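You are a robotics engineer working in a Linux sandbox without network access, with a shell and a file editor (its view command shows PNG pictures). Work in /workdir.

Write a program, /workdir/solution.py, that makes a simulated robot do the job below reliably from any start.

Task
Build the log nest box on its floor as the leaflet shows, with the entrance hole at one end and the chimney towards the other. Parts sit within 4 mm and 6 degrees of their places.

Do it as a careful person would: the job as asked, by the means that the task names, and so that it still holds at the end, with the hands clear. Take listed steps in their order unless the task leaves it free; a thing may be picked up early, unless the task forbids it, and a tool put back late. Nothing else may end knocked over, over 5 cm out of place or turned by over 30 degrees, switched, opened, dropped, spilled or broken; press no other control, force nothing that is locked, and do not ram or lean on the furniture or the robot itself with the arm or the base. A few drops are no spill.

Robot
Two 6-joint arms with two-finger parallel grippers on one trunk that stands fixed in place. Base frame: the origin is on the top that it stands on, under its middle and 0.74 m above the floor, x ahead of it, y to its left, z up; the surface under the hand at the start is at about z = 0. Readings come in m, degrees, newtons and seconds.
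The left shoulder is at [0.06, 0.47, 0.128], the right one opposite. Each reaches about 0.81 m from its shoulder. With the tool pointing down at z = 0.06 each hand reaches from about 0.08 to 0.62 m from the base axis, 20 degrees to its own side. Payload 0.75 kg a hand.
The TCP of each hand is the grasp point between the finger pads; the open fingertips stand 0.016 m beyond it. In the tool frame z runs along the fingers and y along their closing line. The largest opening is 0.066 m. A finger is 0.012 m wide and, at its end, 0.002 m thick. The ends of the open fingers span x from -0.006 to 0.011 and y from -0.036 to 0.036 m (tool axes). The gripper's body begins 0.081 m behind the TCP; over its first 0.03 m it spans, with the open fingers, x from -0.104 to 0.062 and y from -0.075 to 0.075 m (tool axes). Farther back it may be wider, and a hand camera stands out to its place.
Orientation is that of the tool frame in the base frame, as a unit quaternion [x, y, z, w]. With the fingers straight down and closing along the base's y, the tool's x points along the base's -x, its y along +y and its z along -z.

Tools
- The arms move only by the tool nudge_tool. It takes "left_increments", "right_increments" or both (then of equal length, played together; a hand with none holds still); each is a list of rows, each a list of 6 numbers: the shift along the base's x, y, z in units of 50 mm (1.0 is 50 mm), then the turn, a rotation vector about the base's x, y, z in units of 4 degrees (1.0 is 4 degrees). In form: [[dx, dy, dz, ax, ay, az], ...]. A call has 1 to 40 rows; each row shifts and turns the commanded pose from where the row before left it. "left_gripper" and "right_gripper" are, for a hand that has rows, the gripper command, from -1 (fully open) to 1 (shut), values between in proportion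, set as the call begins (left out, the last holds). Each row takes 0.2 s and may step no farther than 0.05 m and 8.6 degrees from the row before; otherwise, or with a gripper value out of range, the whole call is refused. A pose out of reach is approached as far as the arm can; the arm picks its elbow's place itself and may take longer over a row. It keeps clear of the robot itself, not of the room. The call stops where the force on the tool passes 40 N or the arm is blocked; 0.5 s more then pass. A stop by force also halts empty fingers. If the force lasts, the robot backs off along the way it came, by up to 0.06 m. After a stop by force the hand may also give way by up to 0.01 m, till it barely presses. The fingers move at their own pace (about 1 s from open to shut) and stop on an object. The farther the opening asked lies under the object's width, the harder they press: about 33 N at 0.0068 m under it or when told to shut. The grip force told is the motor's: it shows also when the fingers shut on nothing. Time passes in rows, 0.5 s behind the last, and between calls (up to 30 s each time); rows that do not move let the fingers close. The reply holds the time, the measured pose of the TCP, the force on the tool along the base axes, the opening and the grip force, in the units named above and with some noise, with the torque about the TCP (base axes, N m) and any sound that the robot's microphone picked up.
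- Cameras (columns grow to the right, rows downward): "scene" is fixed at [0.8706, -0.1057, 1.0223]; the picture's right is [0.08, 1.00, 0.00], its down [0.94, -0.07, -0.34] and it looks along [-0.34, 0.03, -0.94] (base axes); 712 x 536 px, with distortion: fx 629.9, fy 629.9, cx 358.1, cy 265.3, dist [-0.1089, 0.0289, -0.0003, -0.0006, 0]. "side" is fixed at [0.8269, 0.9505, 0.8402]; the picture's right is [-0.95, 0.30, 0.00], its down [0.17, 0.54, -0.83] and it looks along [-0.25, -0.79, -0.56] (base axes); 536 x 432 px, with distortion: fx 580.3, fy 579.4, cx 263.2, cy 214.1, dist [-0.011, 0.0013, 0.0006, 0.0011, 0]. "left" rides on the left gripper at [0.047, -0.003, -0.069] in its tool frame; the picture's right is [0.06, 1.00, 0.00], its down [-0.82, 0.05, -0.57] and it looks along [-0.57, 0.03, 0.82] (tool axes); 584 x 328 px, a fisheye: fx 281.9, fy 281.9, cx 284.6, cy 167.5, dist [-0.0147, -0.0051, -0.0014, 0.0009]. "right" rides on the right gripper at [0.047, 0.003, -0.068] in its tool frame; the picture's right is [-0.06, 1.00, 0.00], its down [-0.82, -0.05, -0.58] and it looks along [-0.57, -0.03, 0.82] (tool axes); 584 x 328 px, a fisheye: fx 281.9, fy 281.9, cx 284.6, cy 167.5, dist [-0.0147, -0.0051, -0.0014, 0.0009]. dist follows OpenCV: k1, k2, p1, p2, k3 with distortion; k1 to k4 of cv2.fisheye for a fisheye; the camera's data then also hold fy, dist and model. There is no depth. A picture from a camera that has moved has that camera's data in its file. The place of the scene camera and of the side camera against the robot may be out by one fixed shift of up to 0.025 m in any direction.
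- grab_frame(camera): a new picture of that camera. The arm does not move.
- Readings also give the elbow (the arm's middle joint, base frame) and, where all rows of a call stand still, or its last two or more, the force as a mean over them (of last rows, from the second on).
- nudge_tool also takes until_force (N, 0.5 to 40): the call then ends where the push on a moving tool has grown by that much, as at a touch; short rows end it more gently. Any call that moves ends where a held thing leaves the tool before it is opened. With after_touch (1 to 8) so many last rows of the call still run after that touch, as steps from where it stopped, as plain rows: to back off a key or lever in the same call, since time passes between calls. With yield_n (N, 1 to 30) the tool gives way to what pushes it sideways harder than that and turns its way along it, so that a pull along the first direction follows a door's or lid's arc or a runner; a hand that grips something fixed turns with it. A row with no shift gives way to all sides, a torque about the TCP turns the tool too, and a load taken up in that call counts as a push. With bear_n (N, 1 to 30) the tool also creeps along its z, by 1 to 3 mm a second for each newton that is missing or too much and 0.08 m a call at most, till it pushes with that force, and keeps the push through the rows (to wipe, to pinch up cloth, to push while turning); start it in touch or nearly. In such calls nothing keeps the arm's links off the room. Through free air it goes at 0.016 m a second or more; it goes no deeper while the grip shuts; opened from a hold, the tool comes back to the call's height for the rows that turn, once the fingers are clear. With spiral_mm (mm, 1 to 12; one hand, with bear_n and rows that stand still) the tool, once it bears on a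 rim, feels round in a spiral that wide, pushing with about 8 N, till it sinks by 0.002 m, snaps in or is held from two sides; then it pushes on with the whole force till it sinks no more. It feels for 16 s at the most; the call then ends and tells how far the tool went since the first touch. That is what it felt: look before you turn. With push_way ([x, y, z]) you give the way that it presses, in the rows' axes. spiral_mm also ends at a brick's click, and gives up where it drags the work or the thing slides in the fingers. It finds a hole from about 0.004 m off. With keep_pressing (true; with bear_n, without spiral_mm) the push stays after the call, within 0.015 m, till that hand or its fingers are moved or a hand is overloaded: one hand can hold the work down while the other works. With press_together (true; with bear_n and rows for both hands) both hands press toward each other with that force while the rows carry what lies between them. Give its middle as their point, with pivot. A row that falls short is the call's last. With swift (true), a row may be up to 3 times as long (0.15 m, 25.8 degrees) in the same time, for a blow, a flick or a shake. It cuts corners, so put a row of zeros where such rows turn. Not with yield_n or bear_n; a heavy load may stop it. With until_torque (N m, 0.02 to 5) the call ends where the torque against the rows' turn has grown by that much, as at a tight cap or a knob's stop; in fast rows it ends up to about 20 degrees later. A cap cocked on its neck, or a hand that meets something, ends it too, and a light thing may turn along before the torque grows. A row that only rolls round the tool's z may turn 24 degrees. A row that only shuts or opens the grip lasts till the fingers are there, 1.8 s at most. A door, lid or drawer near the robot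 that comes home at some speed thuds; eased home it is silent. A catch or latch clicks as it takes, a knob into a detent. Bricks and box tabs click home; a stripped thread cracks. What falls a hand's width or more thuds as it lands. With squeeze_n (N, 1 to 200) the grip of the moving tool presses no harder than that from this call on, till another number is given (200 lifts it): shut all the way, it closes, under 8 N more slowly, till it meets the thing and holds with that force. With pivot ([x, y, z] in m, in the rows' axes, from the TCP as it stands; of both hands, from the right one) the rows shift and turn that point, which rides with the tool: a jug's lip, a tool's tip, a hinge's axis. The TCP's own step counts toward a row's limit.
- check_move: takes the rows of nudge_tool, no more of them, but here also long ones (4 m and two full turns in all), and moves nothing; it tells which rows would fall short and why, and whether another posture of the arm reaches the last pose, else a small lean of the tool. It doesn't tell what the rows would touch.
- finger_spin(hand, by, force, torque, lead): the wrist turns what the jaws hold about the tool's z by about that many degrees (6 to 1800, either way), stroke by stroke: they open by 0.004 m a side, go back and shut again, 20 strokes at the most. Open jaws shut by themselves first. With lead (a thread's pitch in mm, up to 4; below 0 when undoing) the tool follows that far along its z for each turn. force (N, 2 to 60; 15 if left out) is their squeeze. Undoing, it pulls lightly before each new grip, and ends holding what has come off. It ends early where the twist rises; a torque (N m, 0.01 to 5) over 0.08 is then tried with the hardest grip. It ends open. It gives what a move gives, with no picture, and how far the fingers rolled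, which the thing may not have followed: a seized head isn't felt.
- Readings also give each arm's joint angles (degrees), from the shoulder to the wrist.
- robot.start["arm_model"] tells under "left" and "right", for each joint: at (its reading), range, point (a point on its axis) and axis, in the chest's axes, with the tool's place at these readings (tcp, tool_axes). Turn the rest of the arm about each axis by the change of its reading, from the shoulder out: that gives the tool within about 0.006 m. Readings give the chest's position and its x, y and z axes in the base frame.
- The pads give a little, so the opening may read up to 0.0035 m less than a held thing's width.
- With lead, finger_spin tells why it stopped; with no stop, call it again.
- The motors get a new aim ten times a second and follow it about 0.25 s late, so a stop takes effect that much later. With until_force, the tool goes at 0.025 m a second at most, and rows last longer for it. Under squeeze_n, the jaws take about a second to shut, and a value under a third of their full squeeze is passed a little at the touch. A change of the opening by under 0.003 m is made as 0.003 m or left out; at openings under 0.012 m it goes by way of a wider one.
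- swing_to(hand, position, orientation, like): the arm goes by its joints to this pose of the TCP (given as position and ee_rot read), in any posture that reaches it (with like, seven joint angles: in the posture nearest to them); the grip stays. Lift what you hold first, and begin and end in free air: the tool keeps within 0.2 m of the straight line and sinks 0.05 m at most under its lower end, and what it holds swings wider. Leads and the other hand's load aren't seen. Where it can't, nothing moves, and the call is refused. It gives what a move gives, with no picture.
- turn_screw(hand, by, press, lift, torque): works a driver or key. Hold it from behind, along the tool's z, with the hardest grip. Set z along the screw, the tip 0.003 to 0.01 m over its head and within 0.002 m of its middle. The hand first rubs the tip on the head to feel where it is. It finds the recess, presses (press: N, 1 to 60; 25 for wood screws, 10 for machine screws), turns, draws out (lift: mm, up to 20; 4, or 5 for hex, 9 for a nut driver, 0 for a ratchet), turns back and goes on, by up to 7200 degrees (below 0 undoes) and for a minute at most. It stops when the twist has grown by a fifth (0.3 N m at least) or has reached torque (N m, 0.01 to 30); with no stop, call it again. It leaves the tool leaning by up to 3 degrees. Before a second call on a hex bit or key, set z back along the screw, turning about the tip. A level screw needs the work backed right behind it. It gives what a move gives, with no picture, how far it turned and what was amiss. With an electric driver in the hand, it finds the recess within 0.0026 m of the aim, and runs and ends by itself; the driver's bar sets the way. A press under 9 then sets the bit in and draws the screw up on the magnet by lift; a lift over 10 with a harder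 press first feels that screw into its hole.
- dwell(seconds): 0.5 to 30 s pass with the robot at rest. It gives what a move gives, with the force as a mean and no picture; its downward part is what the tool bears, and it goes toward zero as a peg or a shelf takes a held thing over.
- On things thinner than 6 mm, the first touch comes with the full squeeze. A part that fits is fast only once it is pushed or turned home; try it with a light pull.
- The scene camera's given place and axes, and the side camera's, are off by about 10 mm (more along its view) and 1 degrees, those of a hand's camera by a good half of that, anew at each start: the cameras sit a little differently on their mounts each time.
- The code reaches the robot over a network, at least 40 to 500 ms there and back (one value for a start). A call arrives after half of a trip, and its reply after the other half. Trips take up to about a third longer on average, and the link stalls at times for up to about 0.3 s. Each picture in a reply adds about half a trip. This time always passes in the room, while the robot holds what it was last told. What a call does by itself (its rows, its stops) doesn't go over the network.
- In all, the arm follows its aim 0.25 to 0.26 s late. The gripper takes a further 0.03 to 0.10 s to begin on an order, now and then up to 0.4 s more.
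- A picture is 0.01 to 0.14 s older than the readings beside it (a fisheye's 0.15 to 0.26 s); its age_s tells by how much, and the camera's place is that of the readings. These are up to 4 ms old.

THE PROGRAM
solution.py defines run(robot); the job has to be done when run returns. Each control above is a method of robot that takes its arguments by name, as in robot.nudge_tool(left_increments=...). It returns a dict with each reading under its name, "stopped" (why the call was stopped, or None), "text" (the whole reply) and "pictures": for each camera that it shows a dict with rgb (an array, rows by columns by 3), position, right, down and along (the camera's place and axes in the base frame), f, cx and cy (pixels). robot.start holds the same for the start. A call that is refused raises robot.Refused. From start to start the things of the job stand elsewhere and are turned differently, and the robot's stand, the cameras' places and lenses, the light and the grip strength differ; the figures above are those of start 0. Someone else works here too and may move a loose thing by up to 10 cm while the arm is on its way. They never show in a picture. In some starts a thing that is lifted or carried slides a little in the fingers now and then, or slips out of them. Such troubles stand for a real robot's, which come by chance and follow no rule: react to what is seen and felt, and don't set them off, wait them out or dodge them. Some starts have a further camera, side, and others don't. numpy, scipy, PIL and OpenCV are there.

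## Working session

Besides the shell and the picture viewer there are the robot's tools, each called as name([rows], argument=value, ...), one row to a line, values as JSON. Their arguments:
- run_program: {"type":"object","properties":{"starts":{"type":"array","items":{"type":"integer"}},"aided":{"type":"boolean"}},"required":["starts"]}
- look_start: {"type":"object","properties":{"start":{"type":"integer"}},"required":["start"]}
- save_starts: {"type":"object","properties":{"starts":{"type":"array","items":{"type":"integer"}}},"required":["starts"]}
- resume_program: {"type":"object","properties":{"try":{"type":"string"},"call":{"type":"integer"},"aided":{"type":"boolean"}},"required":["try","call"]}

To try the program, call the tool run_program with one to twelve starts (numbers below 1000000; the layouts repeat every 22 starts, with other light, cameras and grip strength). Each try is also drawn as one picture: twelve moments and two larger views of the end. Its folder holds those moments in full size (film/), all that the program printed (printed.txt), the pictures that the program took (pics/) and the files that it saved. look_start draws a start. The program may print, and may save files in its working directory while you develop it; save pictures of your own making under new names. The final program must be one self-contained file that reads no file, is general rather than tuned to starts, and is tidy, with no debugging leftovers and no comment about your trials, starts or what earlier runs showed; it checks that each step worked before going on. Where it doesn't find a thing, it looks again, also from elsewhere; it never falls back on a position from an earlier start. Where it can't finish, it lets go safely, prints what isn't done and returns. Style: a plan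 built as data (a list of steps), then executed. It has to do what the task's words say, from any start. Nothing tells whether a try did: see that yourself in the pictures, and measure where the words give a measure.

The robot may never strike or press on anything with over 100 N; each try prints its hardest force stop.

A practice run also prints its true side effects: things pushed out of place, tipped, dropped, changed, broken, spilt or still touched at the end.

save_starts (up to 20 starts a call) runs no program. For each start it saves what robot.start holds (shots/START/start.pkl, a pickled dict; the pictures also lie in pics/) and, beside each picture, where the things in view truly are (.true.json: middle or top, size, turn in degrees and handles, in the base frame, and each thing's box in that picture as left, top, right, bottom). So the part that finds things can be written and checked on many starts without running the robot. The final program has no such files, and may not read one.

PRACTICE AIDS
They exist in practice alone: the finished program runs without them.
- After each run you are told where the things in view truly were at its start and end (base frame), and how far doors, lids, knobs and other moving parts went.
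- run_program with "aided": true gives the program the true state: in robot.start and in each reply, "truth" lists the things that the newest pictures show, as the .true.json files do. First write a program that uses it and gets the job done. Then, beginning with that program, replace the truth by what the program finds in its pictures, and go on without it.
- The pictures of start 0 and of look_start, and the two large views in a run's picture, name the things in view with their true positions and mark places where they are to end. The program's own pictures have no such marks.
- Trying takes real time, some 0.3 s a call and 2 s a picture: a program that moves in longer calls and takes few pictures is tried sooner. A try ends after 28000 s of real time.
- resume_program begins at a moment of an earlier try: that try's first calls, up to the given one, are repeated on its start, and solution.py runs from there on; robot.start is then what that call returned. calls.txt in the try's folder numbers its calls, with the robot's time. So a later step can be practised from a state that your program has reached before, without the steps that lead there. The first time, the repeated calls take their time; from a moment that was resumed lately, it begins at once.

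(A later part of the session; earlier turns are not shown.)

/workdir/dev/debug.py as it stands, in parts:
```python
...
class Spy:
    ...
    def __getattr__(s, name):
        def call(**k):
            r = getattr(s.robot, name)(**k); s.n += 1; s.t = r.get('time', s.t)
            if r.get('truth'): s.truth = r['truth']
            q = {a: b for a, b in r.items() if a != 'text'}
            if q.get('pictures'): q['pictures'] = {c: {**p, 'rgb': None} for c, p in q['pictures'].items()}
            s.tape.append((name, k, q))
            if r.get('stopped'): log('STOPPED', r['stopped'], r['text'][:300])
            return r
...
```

```bash
cd /workdir; sed -i "s/r\['text'\]\[:300\]/r.get('text', '')[:300]/" dev/debug.py; cat dev/tools.py | head -60; dev/mk.sh; cat src/g_routes.py src/h_job.py
```

```text
KIND={'nest box floor':'floor','notched log':'log'}
def truth_things(lst):
    out=[]
    for t in lst:
        k=KIND.get(t['name'],t['name'])
        if k not in SHAPES: continue
        T=pose(t['centre'])@turn('z',t['yaw']+(90 if k in('floor','ridge pole') else 0))
        if k=='floor': T=T@shift(z=-.015)
        if 'gable' in k: T[2,3]=t['foot_top_z'][0]
        out.append(Thing(k,T)); out[-1].raw=t
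    return out
def overlay(view,things,scale=1.5,reach=2,gamma=.7,blind=None):
    im=(255*np.clip(view.image[...,::-1]/255,0,1)**gamma).astype(np.uint8); im=cv2.resize(im,None,fx=scale,fy=scale,interpolation=cv2.INTER_CUBIC)
    if things:
        L=view.outline(things,3,None,*([blind] if blind else [])); o,t=view.measure(L,reach)
        for p,a,b in zip(L.pixel,o,t): cv2.circle(im,tuple(np.round(((p+.5)*scale-.5)*16).astype(int)),10,(0,255,0) if b>0 and abs(a)<1.2 else (255,255,0) if b>0 else (255,0,255),-1,cv2.LINE_AA,4)
    return im
def tile(ims,nc,path='/workdir/v/a.png'):
    h=max(i.shape[0] for i in ims); w=max(i.shape[1] for i in ims); ims=[np.pad(i,((0,h-i.shape[0]),(0,w-i.shape[1]),(0,0))) for i in ims]
    while len(ims)%nc: ims.append(ims[0]*0)
    cv2.imwrite(path,np.vstack([np.hstack(ims[i:i+nc]) for i in range(0,len(ims),nc)]))
def six(g): return g*([1e3]*3+[1/DEG]*3)
2339 solution.py


# ---------------------------------------------------------------- choosing grasps and routes

@dataclass(eq=False)
class Grasp:
    """The tool's pose in the frame of the thing that it holds, before and after the pads have squared that thing."""
    T: np.ndarray
    squared: np.ndarray
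    thickness: float
    cost: float


LENS = np.array([(47, 0, -69)]) * MM
LEANS, CROSSES, SIDES = range(-60, 61, 10), (0, -12, 12, -24, 24, -32, 32), (turn("x", 90), turn("x", -90))


def grasps(kind, spots, thickness, crosses=(0,), leans=LEANS, frames=(UPRIGHT,)):
    """Grasps at these spots (mm along, mm up) that lean along the thing or across it, and leave the camera its view."""
    made, off_centre = [], 10 if kind == "roof" else 30
    for frame, (along, up), about, lean, cross in itertools.product(frames, spots, (0, 180), leans, crosses):
        spot = frame @ shift(along * MM, 0, max(up, abs(cross) / 6) * MM) @ turn("z", about)
        T, squared = (spot @ turn("x", tilt) @ turn("y", 180 - lean) @ pose(-PINCH) for tilt in (cross, 0))
        sight = SHAPES[kind].clearance(apply(squared, LENS), 35 * MM) / MM
        if sight > 18:
            made.append(Grasp(T, squared if cross else T, thickness * MM, (along / off_centre) ** 2 + abs(cross) / 6 + (35 - sight) / 10))
    return made


def bar_grasps(kind, alongs, up, thickness):
    return (grasps(kind, [(along, up) for along in alongs], thickness, CROSSES)
            + grasps(kind, [(along, 0) for along in alongs], thickness, frames=SIDES))


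def gable_grasps(kind):
    """By its faces, or between its foot and its slot if it lies flat."""
    flat = [shift(z=29.8 * MM) @ side for side in SIDES]
    return (grasps(kind, [(0, 53), (-24, 50), (24, 50), (-46, 34), (46, 34)], 22, CROSSES)
            + grasps(kind, [(0, 8.5)], 59.5, (0,), (-10, 0, 10), flat) + grasps(kind, [(0, 4)], 59.5, (-12, 12), (-10, 0, 10), flat))


GRASPS = {
    "log": bar_grasps("log", (0, -16, 16, -32, 32), 1.5, 22),
    "plain gable": gable_grasps("plain gable"),
    "entrance gable": gable_grasps("entrance gable"),
    "ridge pole": bar_grasps("ridge pole", (0, -12, 12, -24, 24, -36, 36), 2.5, 16),
    "roof": grasps("roof", [(along, 82) for along in (0, -13, 13, -24, 24)], 28),
    "chimney": grasps("chimney", [(0, 0)], 25.5, leans=range(-180, 180, 10), frames=(UPRIGHT, turn("z", 90))),
}
APPROACH = 0, 15 * MM, 40 * MM


def sideways(T):
    """Whether the fingers close along the z of the frame in which the tool has this pose."""
    return abs(T[2, 1]) > 0.6


def wrist_of(T):
    return apply(T, np.array([0, 0, -0.1]))


def cheapest(options, surcharge, most=7.0, patience=150):
    """The least costly of (cost, choice) pairs, once a surcharge that is slow to work out is added."""
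    best = None
    for cost, choice in sorted(options, key=lambda option: option[0])[:patience]:
        if cost >= most:
            break
        total = cost + surcharge(choice)
        if total < most:
            most, best = total, choice
    return best


class Router:
    """Works out, for one thing and the places where it may go, how the hands can get it there."""

    def __init__(self, bench, thing, places=(), without=None):
        self.bench, self.thing, self.places = bench, thing, places
        self.around = bench.lying(thing, without)
        self.grasps = GRASPS[thing.kind]
        self.known = {}

    @staticmethod
    def strain(arm, at, T, most_tilt=66):
        """The cost of the arm's posture when it holds the thing at that pose."""
        tool = at @ T
        tilt = np.arccos(np.clip(-tool[2, 2], -1, 1)) / DEG
        if tilt > most_tilt or sideways(tool) and most_tilt < 90:
            return np.inf
        return arm.strain(arm.joints_for(tool)) + 0.5 * (tilt / 55) ** 2

    def squeeze(self, arm, at, T, opening, ample=7 * MM):
        """The surcharge for how tightly the arm passes other things on its way down to the thing at that pose."""
        key = arm, at.tobytes(), T.tobytes(), opening
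            things, board = self.around + [Thing(self.thing.kind, at)], self.bench.the("board")
            q, room = arm.posture(at @ T), 1.0
            for height in APPROACH:
                if room < 0.22:
                    break
                body = arm.body(arm.raised(q, height), opening)
                room = min(room, clearance(body[:2], [other for other in self.around if other is not board], ample) / ample,
                           clearance(body[2:], things + [TABLE], 15 * MM) / (15 * MM))
            self.known[key] = np.inf if room < 0.22 else (1 / room - 1) ** 2 + (1 - room)

    def opening(self, arm, grasp):
        """The surcharge for taking the thing as it lies, and how wide to open for that."""
        options = [(min(grasp.thickness + spare * MM, FULL_WIDTH), cost) for spare, cost in ((24, 0), (17, 0.2), (11, 0.7))]
        return min(((cost + self.squeeze(arm, self.thing.T, grasp.T, opening), opening) for opening, cost in options
                    if self.bench.headroom(self.thing.T @ grasp.T, opening) > 0.8 * MM), default=(np.inf, None))

    def reach(self, arm, T):
        return min(self.strain(arm, place, T) for place in self.places)

    def ends(self, arm, T, thickness):
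        """The surcharge for setting the thing in its place with that grasp, and the place."""
        options = [(self.strain(arm, place, T), place) for place in self.places]
        ample = (16 if self.thing.kind == "ridge pole" else 7) * MM
        options = [(cost + self.squeeze(arm, place, T, thickness + 10 * MM, ample), place) for cost, place in options if cost < np.inf]
        return min(options, key=lambda option: option[0], default=(np.inf, None))

    def caution(self, arm, grasp):
        """The surcharge for a grasp that is like one with which the arm has failed to take the thing."""
        failed = [twins(thing.kind, np.eye(4)) @ other.T for thing, hand, other in self.bench.failures if thing is self.thing and hand is arm]
        return sum(1.5 * np.exp(-(min(distance(grasp.T, T)[1] for T in alike) / 20) ** 2) for alike in failed)

    def takes(self):
        """The arms and grasps that reach the thing as it lies, with their costs; none if something lies on it."""
        if "takes" not in self.known:
            pinned = clearance([Thing(self.thing.kind, shift(z=rise * MM) @ self.thing.T) for rise in (8, 20, 40)],
                               [other for other in self.bench.loose() if other in self.around], MM) < -3 * MM
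            options = [(grasp.cost + self.strain(arm, self.thing.T, grasp.T) + self.caution(arm, grasp), (arm, grasp))
                       for arm in self.bench.arms for grasp in self.grasps if not pinned]
            self.known["takes"] = [option for option in options if option[0] < np.inf]
        return self.known["takes"]

    def receivers(self, arm, at_worst=np.inf):
        """The grasps from above, with the cost of reaching the place with them."""
        if (arm, at_worst) not in self.known:
            options = [(grasp.cost + min(at_worst, self.reach(arm, grasp.T)), grasp)
                       for grasp in self.grasps if grasp.T is grasp.squared and not sideways(grasp.T)]
            self.known[arm, at_worst] = [option for option in options if option[0] < np.inf]
        return self.known[arm, at_worst]

    def place_is_open(self):
        options = [(cost, (arm, grasp)) for arm in self.bench.arms for cost, grasp in self.receivers(arm)]
        return cheapest(options, lambda choice: self.ends(choice[0], choice[1].T, choice[1].thickness)[0], 10) is not None

    def direct(self):
        """An arm and a grasp that serve both to take the thing and to set it in its place."""
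        def surcharge(choice):
            arm, grasp = choice
            cost = self.opening(arm, grasp)[0]
            return cost if cost == np.inf else cost + self.ends(arm, grasp.squared, grasp.thickness)[0] - self.reach(arm, grasp.squared)

        return cheapest([(cost + self.reach(arm, grasp.squared), (arm, grasp)) for cost, (arm, grasp) in self.takes()], surcharge, 6.5)

    def apart(self, T, thickness, grasp):
        """The surcharge for how near two hands come that hold the thing at once."""
        key = T.tobytes(), grasp
            gone = T @ shift(z=-30 * MM) if sideways(T) else shift(z=30 * MM) @ T
            room = min(clearance(gripper(giving, min(thickness + 20 * MM, FULL_WIDTH)), gripper(taking, grasp.thickness + 24 * MM), 25 * MM)
                       for giving, taking in [(gone, grasp.T)] + [(T, shift(z=rise * MM) @ grasp.T) for rise in (0, 28, 55)])
            self.known[key] = np.inf if room < 7 * MM else 0.6 * (25 * MM / room - 1) ** 2

    def taker(self, giver, T, thickness, most):
        """The cost and the grasp with which the other arm can take the thing over, to set it in its place or just upright."""
        arm, at_worst = giver.other, 3 if sideways(T) else np.inf

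        def surcharge(grasp):
            cost = self.apart(T, thickness, grasp)
            if cost == np.inf:
                return cost
            return cost + min(at_worst, self.ends(arm, grasp.T, grasp.thickness)[0]) - min(at_worst, self.reach(arm, grasp.T))

        facing = {grasp: cost + self.caution(arm, grasp) for cost, grasp in self.receivers(arm, at_worst)
                  if np.linalg.norm(wrist_of(grasp.T) - wrist_of(T)) > 0.11}
        grasp = cheapest(zip(facing.values(), facing), surcharge, most, 40)
        return (np.inf, None) if grasp is None else (facing[grasp] + surcharge(grasp), grasp)

    def relay(self):
        """An arm and a grasp with which to take the thing so that the other arm can take it over."""
        def surcharge(choice):
            arm, grasp = choice
            cost = self.opening(arm, grasp)[0]
            return cost if cost == np.inf else cost + self.taker(arm, grasp.squared, grasp.thickness, 7)[0]

        options = [(cost, (arm, grasp)) for cost, (arm, grasp) in self.takes()
                   if sideways(grasp.T) or abs(wrist_of(grasp.T)[0]) > 55 * MM and self.receivers(arm.other)]
        return cheapest(options, surcharge, 12, 40)

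    def any_grasp(self):
        return cheapest(self.takes(), lambda choice: self.opening(*choice)[0], 12, 400)

    def meeting(self, giver, grasp):
        """Where in the air the giver should hold the thing for the other arm."""
        taker, held = giver.other, inverse(giver.grip)
        between = shift(*-(apply(held, PINCH) + apply(grasp.T, PINCH)) / 2)
        options = []
        for x, y, z, yaw in itertools.product((0.33, 0.37, 0.41, 0.45), (-0.06, 0, 0.06), (0.2, 0.25, 0.29, 0.33), range(0, 360, 15)):
            at = shift(x, y, z) @ turn("z", yaw) @ between
            cost = self.strain(giver, at, held, 110)
            options.append((cost + self.strain(taker, at, grasp.T) if cost < np.inf else cost, at))

        def surcharge(at):
            giving, taking = giver.body(giver.joints_for(at @ held)), taker.body(taker.joints_for(at @ grasp.T))
            room = min(clearance(giving + taking + [Thing(self.thing.kind, at)], self.around, 50 * MM),
                       clearance(giving[3:], taking, 50 * MM), clearance(giving, taking[3:], 50 * MM))
            return np.inf if room < 24 * MM else 2 * (1 - room / (50 * MM))

        return cheapest(options, surcharge, 10)

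    def spot(self, arm, away_from=None):
        """A free spot on or beside the board where the arm can put the thing down, well within reach and with room all round."""
        board, held = self.bench.the("board"), inverse(arm.grip)
        rest = levelled(turn("z", -heading(self.thing.T)) @ pose(rotation=self.thing.T[:3, :3]))
        others = [other for other in self.around if other is not board]
        next_grasps = [(cost, hand, grasp) for hand in self.bench.arms if self.places
                       for cost, grasp in sorted(self.receivers(hand), key=lambda option: option[0])[:8]]
        options = []
        for x, y, yaw in itertools.product(np.linspace(-0.14, 0.14, 8), np.linspace(-0.56, 0.56, 33), range(0, 360, 30)):
            thing = Thing(self.thing.kind, board.T @ shift(x, y) @ turn("z", yaw) @ rest)
            reach = np.linalg.norm(thing.T[:3, 3] - arm.shoulder)
            if reach < 0.65 and lay(thing, board) and apply(thing.T, thing.shape.corners)[:, 0].max() < board.T[0, 3] + 0.17:
                near = 0 if away_from is None else 40 * max(0, 0.2 - np.linalg.norm(thing.middle - away_from))
                options.append((self.strain(arm, thing.T, held) + 8 * abs(reach - 0.45) + near + (abs(y) > board.shape.high[1]), thing))

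        def surcharge(thing):
            room = clearance([thing], others, 60 * MM)
            if room < 10 * MM:
                return np.inf
            onward = min([self.strain(hand, thing.T, grasp.T) + cost for cost, hand, grasp in next_grasps] + [3])
            tight = min(9, self.squeeze(arm, thing.T, held, arm.thickness + 10 * MM))
            return 5 * (1 - room / (60 * MM)) + tight + onward * bool(next_grasps)

        thing = cheapest(options, surcharge, 19, len(options))
        return thing and thing.T


# ---------------------------------------------------------------- the plan, as the leaflet shows it

@dataclass(eq=False)
class Step:
    """One part, its pose on the floor (x along the sills, towards the chimney) and the stage that it rests on."""
    stage: int
    kind: str
    place: np.ndarray
    on: int


SILL, COURSE, WALL = 18 * MM, 12 * MM, 56 * MM
EAVES = SILL + 6 * COURSE
ACROSS = turn("z", 90)

FOUNDATION = Step(1, "floor", np.eye(4), 0)
< truncated lines 282-385 >
... @ part + prior) for share, part in zip((1, 1, 0.5), parts))
            return np.sqrt(np.diag(doubt) @ SEATING ** -2) + 0.1 * watcher.strain(posture)

        options = [posture for point in (load.middle, (load.middle + floor.middle) / 2)
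                   for posture in bench.viewpoints(watcher, point, (0.17, 0.23, 0.3, 0.38), (15, 30, 45), 30 * MM)]
        best = min(options, key=blur, default=None)
        if best is None or blur(best) == np.inf:
            bench.park(watcher)
            return []
        if blur(watcher.q) > 1.15 * blur(best):
            if bench.apart(watcher, best) < 35 * MM:
                bench.travel(arm, arm.raised(q, 60 * MM))
            bench.travel(watcher, best, FULL_WIDTH)
        return [watcher]

    def take(self, arm, thing, grasp, opening):
        """Grips a thing, be it lying or held by the other hand."""
        bench, giver = self.bench, self.bench.holder(thing)
        eyes = [arm] + [giver] * bool(giver)
        bench.failures.append((thing, arm, grasp))
        bench.travel(arm, arm.raised(arm.posture(thing.T @ grasp.T), 55 * MM), opening)
        if abs(arm.width - opening) > 4 * MM:
            arm.set_opening(opening)
        start = thing.T
        for _ in range(5):
            poor = bench.look(*eyes)[thing].poor
            if poor and thing.T is start and thing in bench.loose():
                bench.lose(thing)
            if poor or np.greater(distance(thing.T, start), (15 * MM, 20)).any():
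                raise Trouble(f"the {thing.kind} is not where it was")
            T = thing.T @ grasp.T
            if not giver and Router(bench, thing).squeeze(arm, thing.T, grasp.T, opening) == np.inf:
                raise Trouble(f"the way to the {thing.kind} is no longer free")
            if arm.poise(T, apply(T, PINCH), TAKING, 26 * MM) < 5 * MM:
                break
        for _ in range(3):
            if abs(arm.tool()[2, 3] - T[2, 3]) > 1.5 * MM:
                arm.descend(T, apply(T, PINCH), TAKING, 0.3)
        if arm.tool()[2, 3] - T[2, 3] > 4 * MM:
            raise Trouble(f"the fingers met something on their way to the {thing.kind}")
        arm.set_opening(0)
        if not -5 * MM < arm.width - grasp.thickness < 7 * MM:
            arm.set_opening(opening)
            raise Trouble(f"the fingers missed the {thing.kind}")
        if giver:
            giver.set_opening(min(giver.thickness + 20 * MM, FULL_WIDTH))
            giver.load = None
        arm.load, arm.grip, arm.thickness = thing, inverse(arm.tool()) @ thing.T, grasp.thickness
        if arm.width < grasp.thickness:
            arm.grip = squared(arm.grip, grasp)
        bench.unbuild(thing)
        bench.failures.pop()
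        if giver:
            giver.move(giver.withdrawn(55 * MM), pace=0.5)
            bench.park(giver, False)
        else:
            arm.move(arm.raised(arm.q, 50 * MM), pace=0.5)
        self.check_load(arm)

    def check_load(self, arm, *watchers):
        if arm.has_lost_load() or self.bench.look(arm, *watchers)[arm.load].poor:
            raise Trouble(f"the {arm.load.kind} is no longer held as it was")

    def let_go(self, arm):
        """Opens the hand and lifts it clear."""
        arm.load.doubt = JUST_LET_GO
        arm.load = None
        arm.set_opening(min(arm.thickness + 10 * MM, FULL_WIDTH))
        arm.move(arm.withdrawn(55 * MM), pace=0.5)

    def lower(self, arm, T, tolerance=SEATING, bearing=False):
        """Lowers the load until its underside bears lightly at that pose."""
        arm.descend(shift(z=-1.5 * MM) @ T @ inverse(arm.grip), underside(arm.load, T), tolerance, 0.15, bearing)

    def rub(self, arm, T):
        """Rubs the load round on a rim until it sinks towards that pose. Tells how far aside it did, or None."""
        rim = arm.load.T[2, 3]
        for aside in RUB:
            self.lower(arm, aside @ T, RUBBING, True)
            if arm.load.T[2, 3] < rim - 2.7 * MM or arm.has_lost_load():
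                return aside
        return None

    def bring_down(self, arm, place, engaged, watchers):
        """Lowers the load to where it engages, and from there into its seat. Tells whether it is seen to be down."""
        def is_down(T, tolerance):
            self.check_load(arm, *watchers)
            return misfit(arm.load, T)[:, 2].max() < tolerance * MM

        goal = shift(z=engaged) @ place
        self.lower(arm, goal)
        if not is_down(goal, 3.5):
            aside = self.rub(arm, goal)
            if aside is None or not is_down(goal, 3.5):
                return False
        if engaged:
            self.lower(arm, shift(*(arm.load.T - place)[:2, 3]) @ place, bearing=True)
        return not engaged or is_down(place, 6.5)

    def centre(self, arm, step, watchers):
        """Pushes a seated load, within the play of the joints below it, towards its place on the floor."""
        for attempt in range(3):
            off, place = self.offset(step, arm.load)
            if np.linalg.norm(off) < 1.2 * MM or step.kind == "chimney":
                break
            self.lower(arm, place @ shift(*np.clip(-0.5 * attempt * off, -2 * MM, 2 * MM), 1 * MM * np.sign(place[2, 2])), RUBBING, True)
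            self.check_load(arm, *watchers)

    def set_in(self, arm, step, place):
        """Sets the arm's load in its seat, and lets go once it is seen to be down."""
        bench, thing = self.bench, arm.load
        hover, engaged = np.array(DESCENTS[thing.kind]) * MM
        q = arm.posture(place @ inverse(arm.grip))
        below = [part for old, part in self.done.items() if old.stage >= step.on - 1 or step.kind == "roof"]
        watchers = self.watch(arm, arm.raised(q, hover), below)
        bench.travel(arm, arm.raised(q, hover + 25 * MM), make_room=not watchers)
        for _ in range(4):
            for _ in range(5):
                self.check_load(arm, *watchers)
                place = min(self.places(step), key=lambda T: distance(T, thing.T)[1])
                if arm.poise(place @ inverse(arm.grip), underside(thing, place), SEATING, hover) < 3 * MM:
                    break
            if thing.kind != step.kind:
                raise Trouble("this is the other gable")
            if self.bring_down(arm, place, engaged, watchers):
                self.centre(arm, step, watchers)
                bench.built[thing] = next(part for old, part in self.done.items() if old.stage == step.on)
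                self.done[step] = thing
                self.let_go(arm)
                bench.look(arm, *watchers)
                if np.linalg.norm(self.offset(step, thing)[0]) > 2.6 * MM and self.tries[step] < 3 and step.kind != "chimney":
                    del self.done[step]
                return
            arm.move(arm.raised(arm.q, hover), pace=0.3)
        raise Trouble(f"the {thing.kind} does not go down into its place")

    def put_down(self, arm, away_from=None, places=()):
        """Lays the arm's load on a free spot of the board."""
        bench = self.bench
        at = Router(bench, arm.load, places).spot(arm, away_from)
        if at is None:
            raise Trouble(f"there is no room to put the {arm.load.kind} down")
        bench.travel(arm, arm.raised(arm.posture(at @ inverse(arm.grip)), 55 * MM))
        bench.look(arm)
        if distance(arm.load.T, at)[1] > 12:
            dangling = replace(arm.load)
            lay(dangling, bench.the("board"))
            at = dangling.T
        at = shift(z=max(0, 1.5 * MM - bench.headroom(at @ inverse(arm.grip), arm.thickness))) @ at
        arm.poise(at @ inverse(arm.grip), at[:3, 3], TAKING, 12 * MM)
        self.lower(arm, at)
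        self.let_go(arm)
        bench.look(arm)

    def pick(self, router, choice):
        arm, grasp = choice
        self.take(arm, router.thing, grasp, router.opening(arm, grasp)[1])
        return arm

    def clear_away(self, thing):
        router = Router(self.bench, thing)
        choice = router.any_grasp()
        if choice is None:
            raise Trouble(f"the {thing.kind} is in the way and cannot be taken")
        origin = thing.middle
        self.put_down(self.pick(router, choice), origin)

    # -- one step of the plan

    def fetch(self, step, parts):
        """Takes up one of the parts, or else clears away a thing that hinders. Tells which arm holds the part."""
        bench, places = self.bench, self.places(step)
        routers = [Router(bench, thing, places) for thing in parts]
        if routers[0].place_is_open():
            for routes in (Router.direct, Router.relay), (Router.any_grasp,):
                for router, route in itertools.product(routers, routes):
                    choice = route(router)
                    if choice:
                        return self.pick(router, choice)
        for thing in parts:
            near = sorted(bench.loose(), key=lambda other: min(clearance([other], [Thing(thing.kind, T)], 0.2) for T in (thing.T, places[0])))
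            for other in near[:6]:
                router = Router(bench, thing, places, other)
                if other is not thing and router.place_is_open() and router.any_grasp() and Router(bench, other).any_grasp():
                    return self.clear_away(other)
        raise Trouble(f"no {step.kind} can be brought to its place")

    def deliver(self, step, arm):
        """Gets a held part into its seat: at once, by way of the other hand, or else puts it down to take it anew."""
        bench = self.bench
        for _ in range(3):
            router, taker = Router(bench, arm.load, self.places(step)), arm.other
            cost, place = router.ends(arm, inverse(arm.grip), arm.thickness)
            grasp = None if cost < 6 else router.taker(arm, inverse(arm.grip), arm.thickness, min(cost, 12))[1]
            at = grasp and router.meeting(arm, grasp)
            if at is None:
                break
            bench.park(taker)
            bench.travel(arm, arm.posture(at @ inverse(arm.grip)))
            self.check_load(arm)
            self.take(taker, arm.load, grasp, grasp.thickness + 24 * MM)
            arm = taker
        if cost < 12:
            self.set_in(arm, step, place)
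        else:
            self.put_down(arm, places=self.places(step))

    def strays(self):
        """The things on the box that have no business there, uppermost first."""
        bench, floor = self.bench, self.bench.the("floor")
        over_floor = [thing for thing in bench.loose()
                      if (np.abs(apply(inverse(floor.T) @ thing.T, thing.shape.skin)[:, :2]).max(1) < 88 * MM).any()]
        return sorted(over_floor, key=lambda thing: -thing.middle[2]) + [thing for thing in bench.built if thing not in self.done.values()][::-1]

    def carry_out(self, step):
        """Makes one move towards the step. Parts nearest to the box go first, while its walls are low."""
        bench, strays = self.bench, self.strays()
        arm = next((arm for arm in bench.arms if arm.load), None)
        if arm and (strays or arm.load.kind != step.kind):
            return self.put_down(arm)
        if len(strays) > 1 or strays and strays[0].kind != step.kind:
            return self.clear_away(strays[0])
        if not arm:
            parts = strays or [thing for thing in bench.loose() if thing.kind == step.kind]
            if not parts:
                return bench.hunt()
            arm = self.fetch(step, sorted(parts, key=lambda thing: np.linalg.norm(thing.middle - bench.the("floor").middle)))
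        if arm:
            self.deliver(step, arm)

    # -- the whole job

    def review(self):
        """Looks over the bench, and strikes off each top part that is not in its seat. Tells which steps are left."""
        bench, top = self.bench, max(step.stage for step in self.done)
        bench.covered = {thing for step, thing in self.done.items() if FOUNDATION.stage < step.stage < top}
        bench.glance()
        bench.inspect()
        if any(bench.missing.values()) and not bench.hunted:
            bench.hunt()
        for step, thing in list(self.done.items())[1:]:
            if thing in bench.built and (step.stage < top or self.sits(step, thing)):
                self.level(step, thing)
            else:
                del self.done[step]
        return self.review() if max(step.stage for step in self.done) < top else [step for step in PLAN if step not in self.done]

    def recover(self):
        """After a mishap: notes what was dropped, and gets the hands clear of the work."""
        bench = self.bench
        for arm in sorted(bench.arms, key=lambda arm: arm.load is not None):
            if arm.has_lost_load():
                bench.lose(arm.load)
                arm.load = None
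            if not arm.load and arm.width < 32 * MM:
                arm.set_opening(max(arm.width + 10 * MM, 25 * MM))
            if bench.room(arm, arm.q).min() < 20 * MM:
                arm.move(arm.raised(arm.q, 50 * MM) if arm.load else arm.withdrawn(55 * MM), pace=0.4)
        for arm in bench.arms:
            if not arm.load:
                bench.park(arm, False)
        for arm in bench.arms:
            if arm.load and bench.look(arm)[arm.load].poor:
                self.put_down(arm)

    def build(self):
        """Works through the plan until it is done or one step has failed too often. Tells which steps are left."""
        left, troubled = list(PLAN), False
        while left and self.tries[left[0]] < MOST_SETBACKS:
            step = None
            try:
                if troubled:
                    self.recover()
                if not self.done:
                    self.prepare()
                left, troubled = self.review(), False
                for step in left[:1]:
                    self.tries[step] += 1
                    self.carry_out(step)
            except Exception as trouble:
                print(f"Stage {left[0].stage}: {trouble}.")
                self.tries[left[0]] += step is None
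                troubled = True
        return left

    def finish(self):
        """Lays down whatever is still held, and takes both hands clear of the work."""
        for attempt in range(3):
            try:
                if attempt:
                    self.recover()
                for arm in self.bench.arms:
                    if arm.load:
                        self.put_down(arm)
                for arm in self.bench.arms:
                    self.bench.park(arm)
                return
            except Exception as trouble:
                print(f"While clearing up: {trouble}.")


def run(robot):
    builder = Builder(robot)
    left = builder.build()
    builder.finish()
    for step in left:
        print(f"Not done: the {step.kind} of stage {step.stage}.")
    if not left:
        worst = max(np.linalg.norm(builder.offset(step, thing)[0]) for step, thing in builder.done.items())
        print(f"The nest box is built. No part is seen more than {worst / MM:.1f} mm beside its place.")
```

```bash
cd /workdir; ls runs/018_start18; cat dev/z4.py; export OMP_NUM_THREADS=1; (timeout 300 python3 dev/u8.py 15 | tail -25); sed -n 38,147p src/h_job.py
```

```text
calls.txt
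film
film.png
log.txt
ov
pics
printed.txt
solution.py
tape.pkl
import sys,re,numpy as np
for d in sys.argv[1:]:
    L=open(d+'/log.txt').read().split('\n'); T=[(int(l[1:].split()[0]),l) for l in L if '   truth ' in l]
    if not T or not any('STEP 11' in l for l in L): continue
    last=T[-1][0]; P=lambda l:np.array(re.search(r'\] +truth [a-z ]+\[([^]]*)\]',l).group(1).split(),float)
    def off(l):
        p=P(l); k=l.split('truth ')[1][:3]
        if k=='log': return p[:2]-(np.array([0,np.sign(p[1])*56]) if abs(p[1])>30 else np.array([np.sign(p[0])*56,0]))
        return p[:2]-(np.array([np.sign(p[0])*56,0]) if k in('ent','pla') else 0)
    s=''
    for k in 'entrance','plain','ridge':
        a=[l for n,l in T if k in l and n<last]; b=[l for n,l in T if k in l and n==last]
        s+='  %s %s>%s'%(k[:3],'%d,%d'%tuple(off(a[-1])) if a else '?','%d,%d'%tuple(off(b[-1])) if b else '?')
    logs=[np.linalg.norm(off(l)) for n,l in T if n==last and 'truth log' in l]
    print(d[5:],s,'logs',len(logs),'%.1f'%max(logs+[0]))
2 True ['Llog(430,67) o32 l-40 c0 w46'] 2.1s 13 36
2 True ['Rlog(585,-70) o-32 l40 c0 w46'] 2.1s 24 53
3 True ['Rlog(572,-215) o0 l-10 c0 w46'] 1.3s 35 74
3 True ['Rlog(640,-70) o-16 l32 c-21 w33'] 1.4s 46 95
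4 True ['Rlog(398,-274) o-16 l10 c-12 w39'] 2.2s 56 115
4 True ['Rlog(455,-295) o0 l0 c0 w46'] 1.2s 66 130
5 True ['Rlog(572,-268) o0 l0 c0 w46'] 1.3s 77 153
5 True ['Rlog(572,-321) o0 l-20 c0 w46'] 1.3s 88 174
6 True ['Llog(662,127) o32 l-45 c-24 w33'] 2.3s 99 196
6 True ['Rlog(572,-374) o0 l0 c0 w46'] 1.3s 110 219
7 True ['Rlog(572,-427) o0 l0 c0 w46'] 1.3s 121 241
7 True ['Rlog(572,-480) o0 l-20 c0 w46'] 1.4s 132 265
8 True ['Lent(585,130) o0 l-60 c0 w46'] 1.9s 143 283
8 True ['Rpla(350,-295) o0 l0 c0 w46'] 1.3s 154 301
9 True ['Lrid(430,122) o24 l-50 c0 w40', 'gap20', '>Rrid(333,-65) o-12 l20 c0 w40'] 5.9s 175 355
10 True ['Lroo(421,262) o-13 l50 c0 w52', 'gap13', '>Rroo(330,-60) o13 l-20 c0 w52', 'NEAR14'] 5.8s 198 427
11 True ['Lchi(584,339) o0 l0 c50 w49'] 2.0s 210 453
15 left 0 {'pick': 17, 'hand': 2, 'near14': 1} cpu 47 sim 453
def misfit(thing, seat):
    """How far a part is off its seat at each of its two joints: along, across and upwards."""
    joints = JOINTS * (0.2 if thing.kind == "chimney" else 1)
    return apply(inverse(seat) @ nearest_twin(thing, seat), joints) - joints


def underside(thing, T):
    return T[:3, 3] + (0, 0, thing.shape.low[2])


def squared(grip, grasp):
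    """A thing's pose in the tool's frame once the pads have turned it parallel to themselves and centred it."""
    spot, normal = apply(grip @ grasp.squared, PINCH), (grip @ grasp.squared)[:3, 1]
    turned = moved(pose(spot), [0, 0, 0, *np.cross(normal, (0, 1, 0))]) @ pose(-spot) @ grip
    return shift(y=-spot[1]) @ turned


# ---------------------------------------------------------------- carrying it out

class Builder:
    def __init__(self, robot):
        self.bench = Bench(robot)
        self.done, self.tries = {}, collections.Counter()

    def prepare(self):
        """Finds everything, and settles which way round the box is built: with its chimney towards the arm that will fetch that."""
        bench = self.bench
        bench.survey()
        floor = bench.the("floor")
        shoulder = bench.nearest_first((bench.the("chimney") or floor).middle)[0].shoulder
        floor.T = max(twins("floor", floor.T), key=lambda T: T[:3, 0] @ (shoulder - floor.middle))
        bench.built[floor] = None
        self.done[FOUNDATION] = floor

    def seat(self, step):
        """Where the part belongs on the parts below it as they truly lie, drawn a little towards its place on the floor."""
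        floor, pull, joints = self.bench.the("floor"), 0.4 * MM, []
        for joint in apply(step.place, JOINTS):
            below = min((old for old in self.done if old.stage == step.on), key=lambda old: np.linalg.norm(old.place[:3, 3] - joint))
            actual = apply(nearest_twin(self.done[below], floor.T @ below.place) @ inverse(below.place), joint)
            joints.append(actual + np.clip(apply(floor.T, joint) - actual, -pull, pull))
        T = floor.T @ step.place
        return moved(pose(np.mean(joints, axis=0), T[:3, :3]), [0, 0, 0, *np.cross(T[:3, 0], unit(joints[1] - joints[0]))])

    def places(self, step):
        return twins(step.kind, self.seat(step))

    def sits(self, step, thing):
        """Whether the right part is down in its seat."""
        seat = self.seat(step)
        off = misfit(thing, seat)
        return (thing.kind == step.kind and np.linalg.norm(off[:, :2].mean(0)) < (3 + 0.2 * self.tries[step]) * MM
                and np.abs(off[:, 2]).max() < 3.5 * MM and distance(nearest_twin(thing, seat), seat)[1] < 5)

    def offset(self, step, thing):
        """How far a part stands beside its place on the floor, in that place's axes, and the place."""
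        place = min(twins(step.kind, self.bench.the("floor").T @ step.place), key=lambda T: distance(T, thing.T)[1])
        return misfit(thing, place)[:, :2].mean(0), place

    def level(self, step, thing):
        """Takes a seated part to lie level at the height of its place."""
        floor = self.bench.the("floor")
        on_floor = levelled(inverse(floor.T) @ nearest_twin(thing, floor.T @ step.place))
        thing.T = floor.T @ shift(z=step.place[2, 3] - on_floor[2, 3]) @ on_floor

    # -- handling one part

    def watch(self, arm, q, subjects):
        """Sends the other hand to where its camera best shows the load in that posture, the subjects below it and the floor."""
        bench, watcher, floor = self.bench, arm.other, self.bench.the("floor")
        load, = arm.cargo(q)
        things = bench.lying() + [load]
        working = [part for height in (0, 70 * MM) for part in arm.body(arm.raised(q, height))] + [load]
        view = copy.copy(bench.close_up)
        view.riding, view.screens = gripper(inverse(watcher.mount), FULL_WIDTH)[:2], arm.body(q)
        prior = np.linalg.inv(spread(3, 2))

        def blur(posture):
            if clearance(watcher.body(posture, FULL_WIDTH), working, 50 * MM) < 49 * MM:
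                return np.inf
            view.T = watcher.tool(posture) @ watcher.mount
            line = view.outline(things, 8, list(dict.fromkeys([load, floor, *subjects])))
            J = np.hstack([line.pull, np.cross(line.point - load.T[:3, 3], line.pull)])
            parts = (J[np.isin(line.owner, [things.index(thing) for thing in group])] for group in ([load], subjects, [floor]))
            doubt = sum(share * np.linalg.inv(part.T @ part + prior) for share, part in zip((1, 1, 0.5), parts))
            return np.sqrt(np.diag(doubt) @ SEATING ** -2) + 0.1 * watcher.strain(posture)

        options = [posture for point in (load.middle, (load.middle + floor.middle) / 2)
                   for posture in bench.viewpoints(watcher, point, (0.17, 0.23, 0.3, 0.38), (15, 30, 45), 30 * MM)]
        best = min(options, key=blur, default=None)
        if best is None or blur(best) == np.inf:
            bench.park(watcher)
            return []
        if blur(watcher.q) > 1.15 * blur(best):
            if bench.apart(watcher, best) < 35 * MM:
                bench.travel(arm, arm.raised(q, 60 * MM))
            bench.travel(watcher, best, FULL_WIDTH)
        return [watcher]

    def take(self, arm, thing, grasp, opening):
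        """Grips a thing, be it lying or held by the other hand."""
        bench, giver = self.bench, self.bench.holder(thing)
        eyes = [arm] + [giver] * bool(giver)
        bench.failures.append((thing, arm, grasp))
        bench.travel(arm, arm.raised(arm.posture(thing.T @ grasp.T), 55 * MM), opening)
        if abs(arm.width - opening) > 4 * MM:
            arm.set_opening(opening)
        start = thing.T
        for _ in range(5):
            poor = bench.look(*eyes)[thing].poor
```

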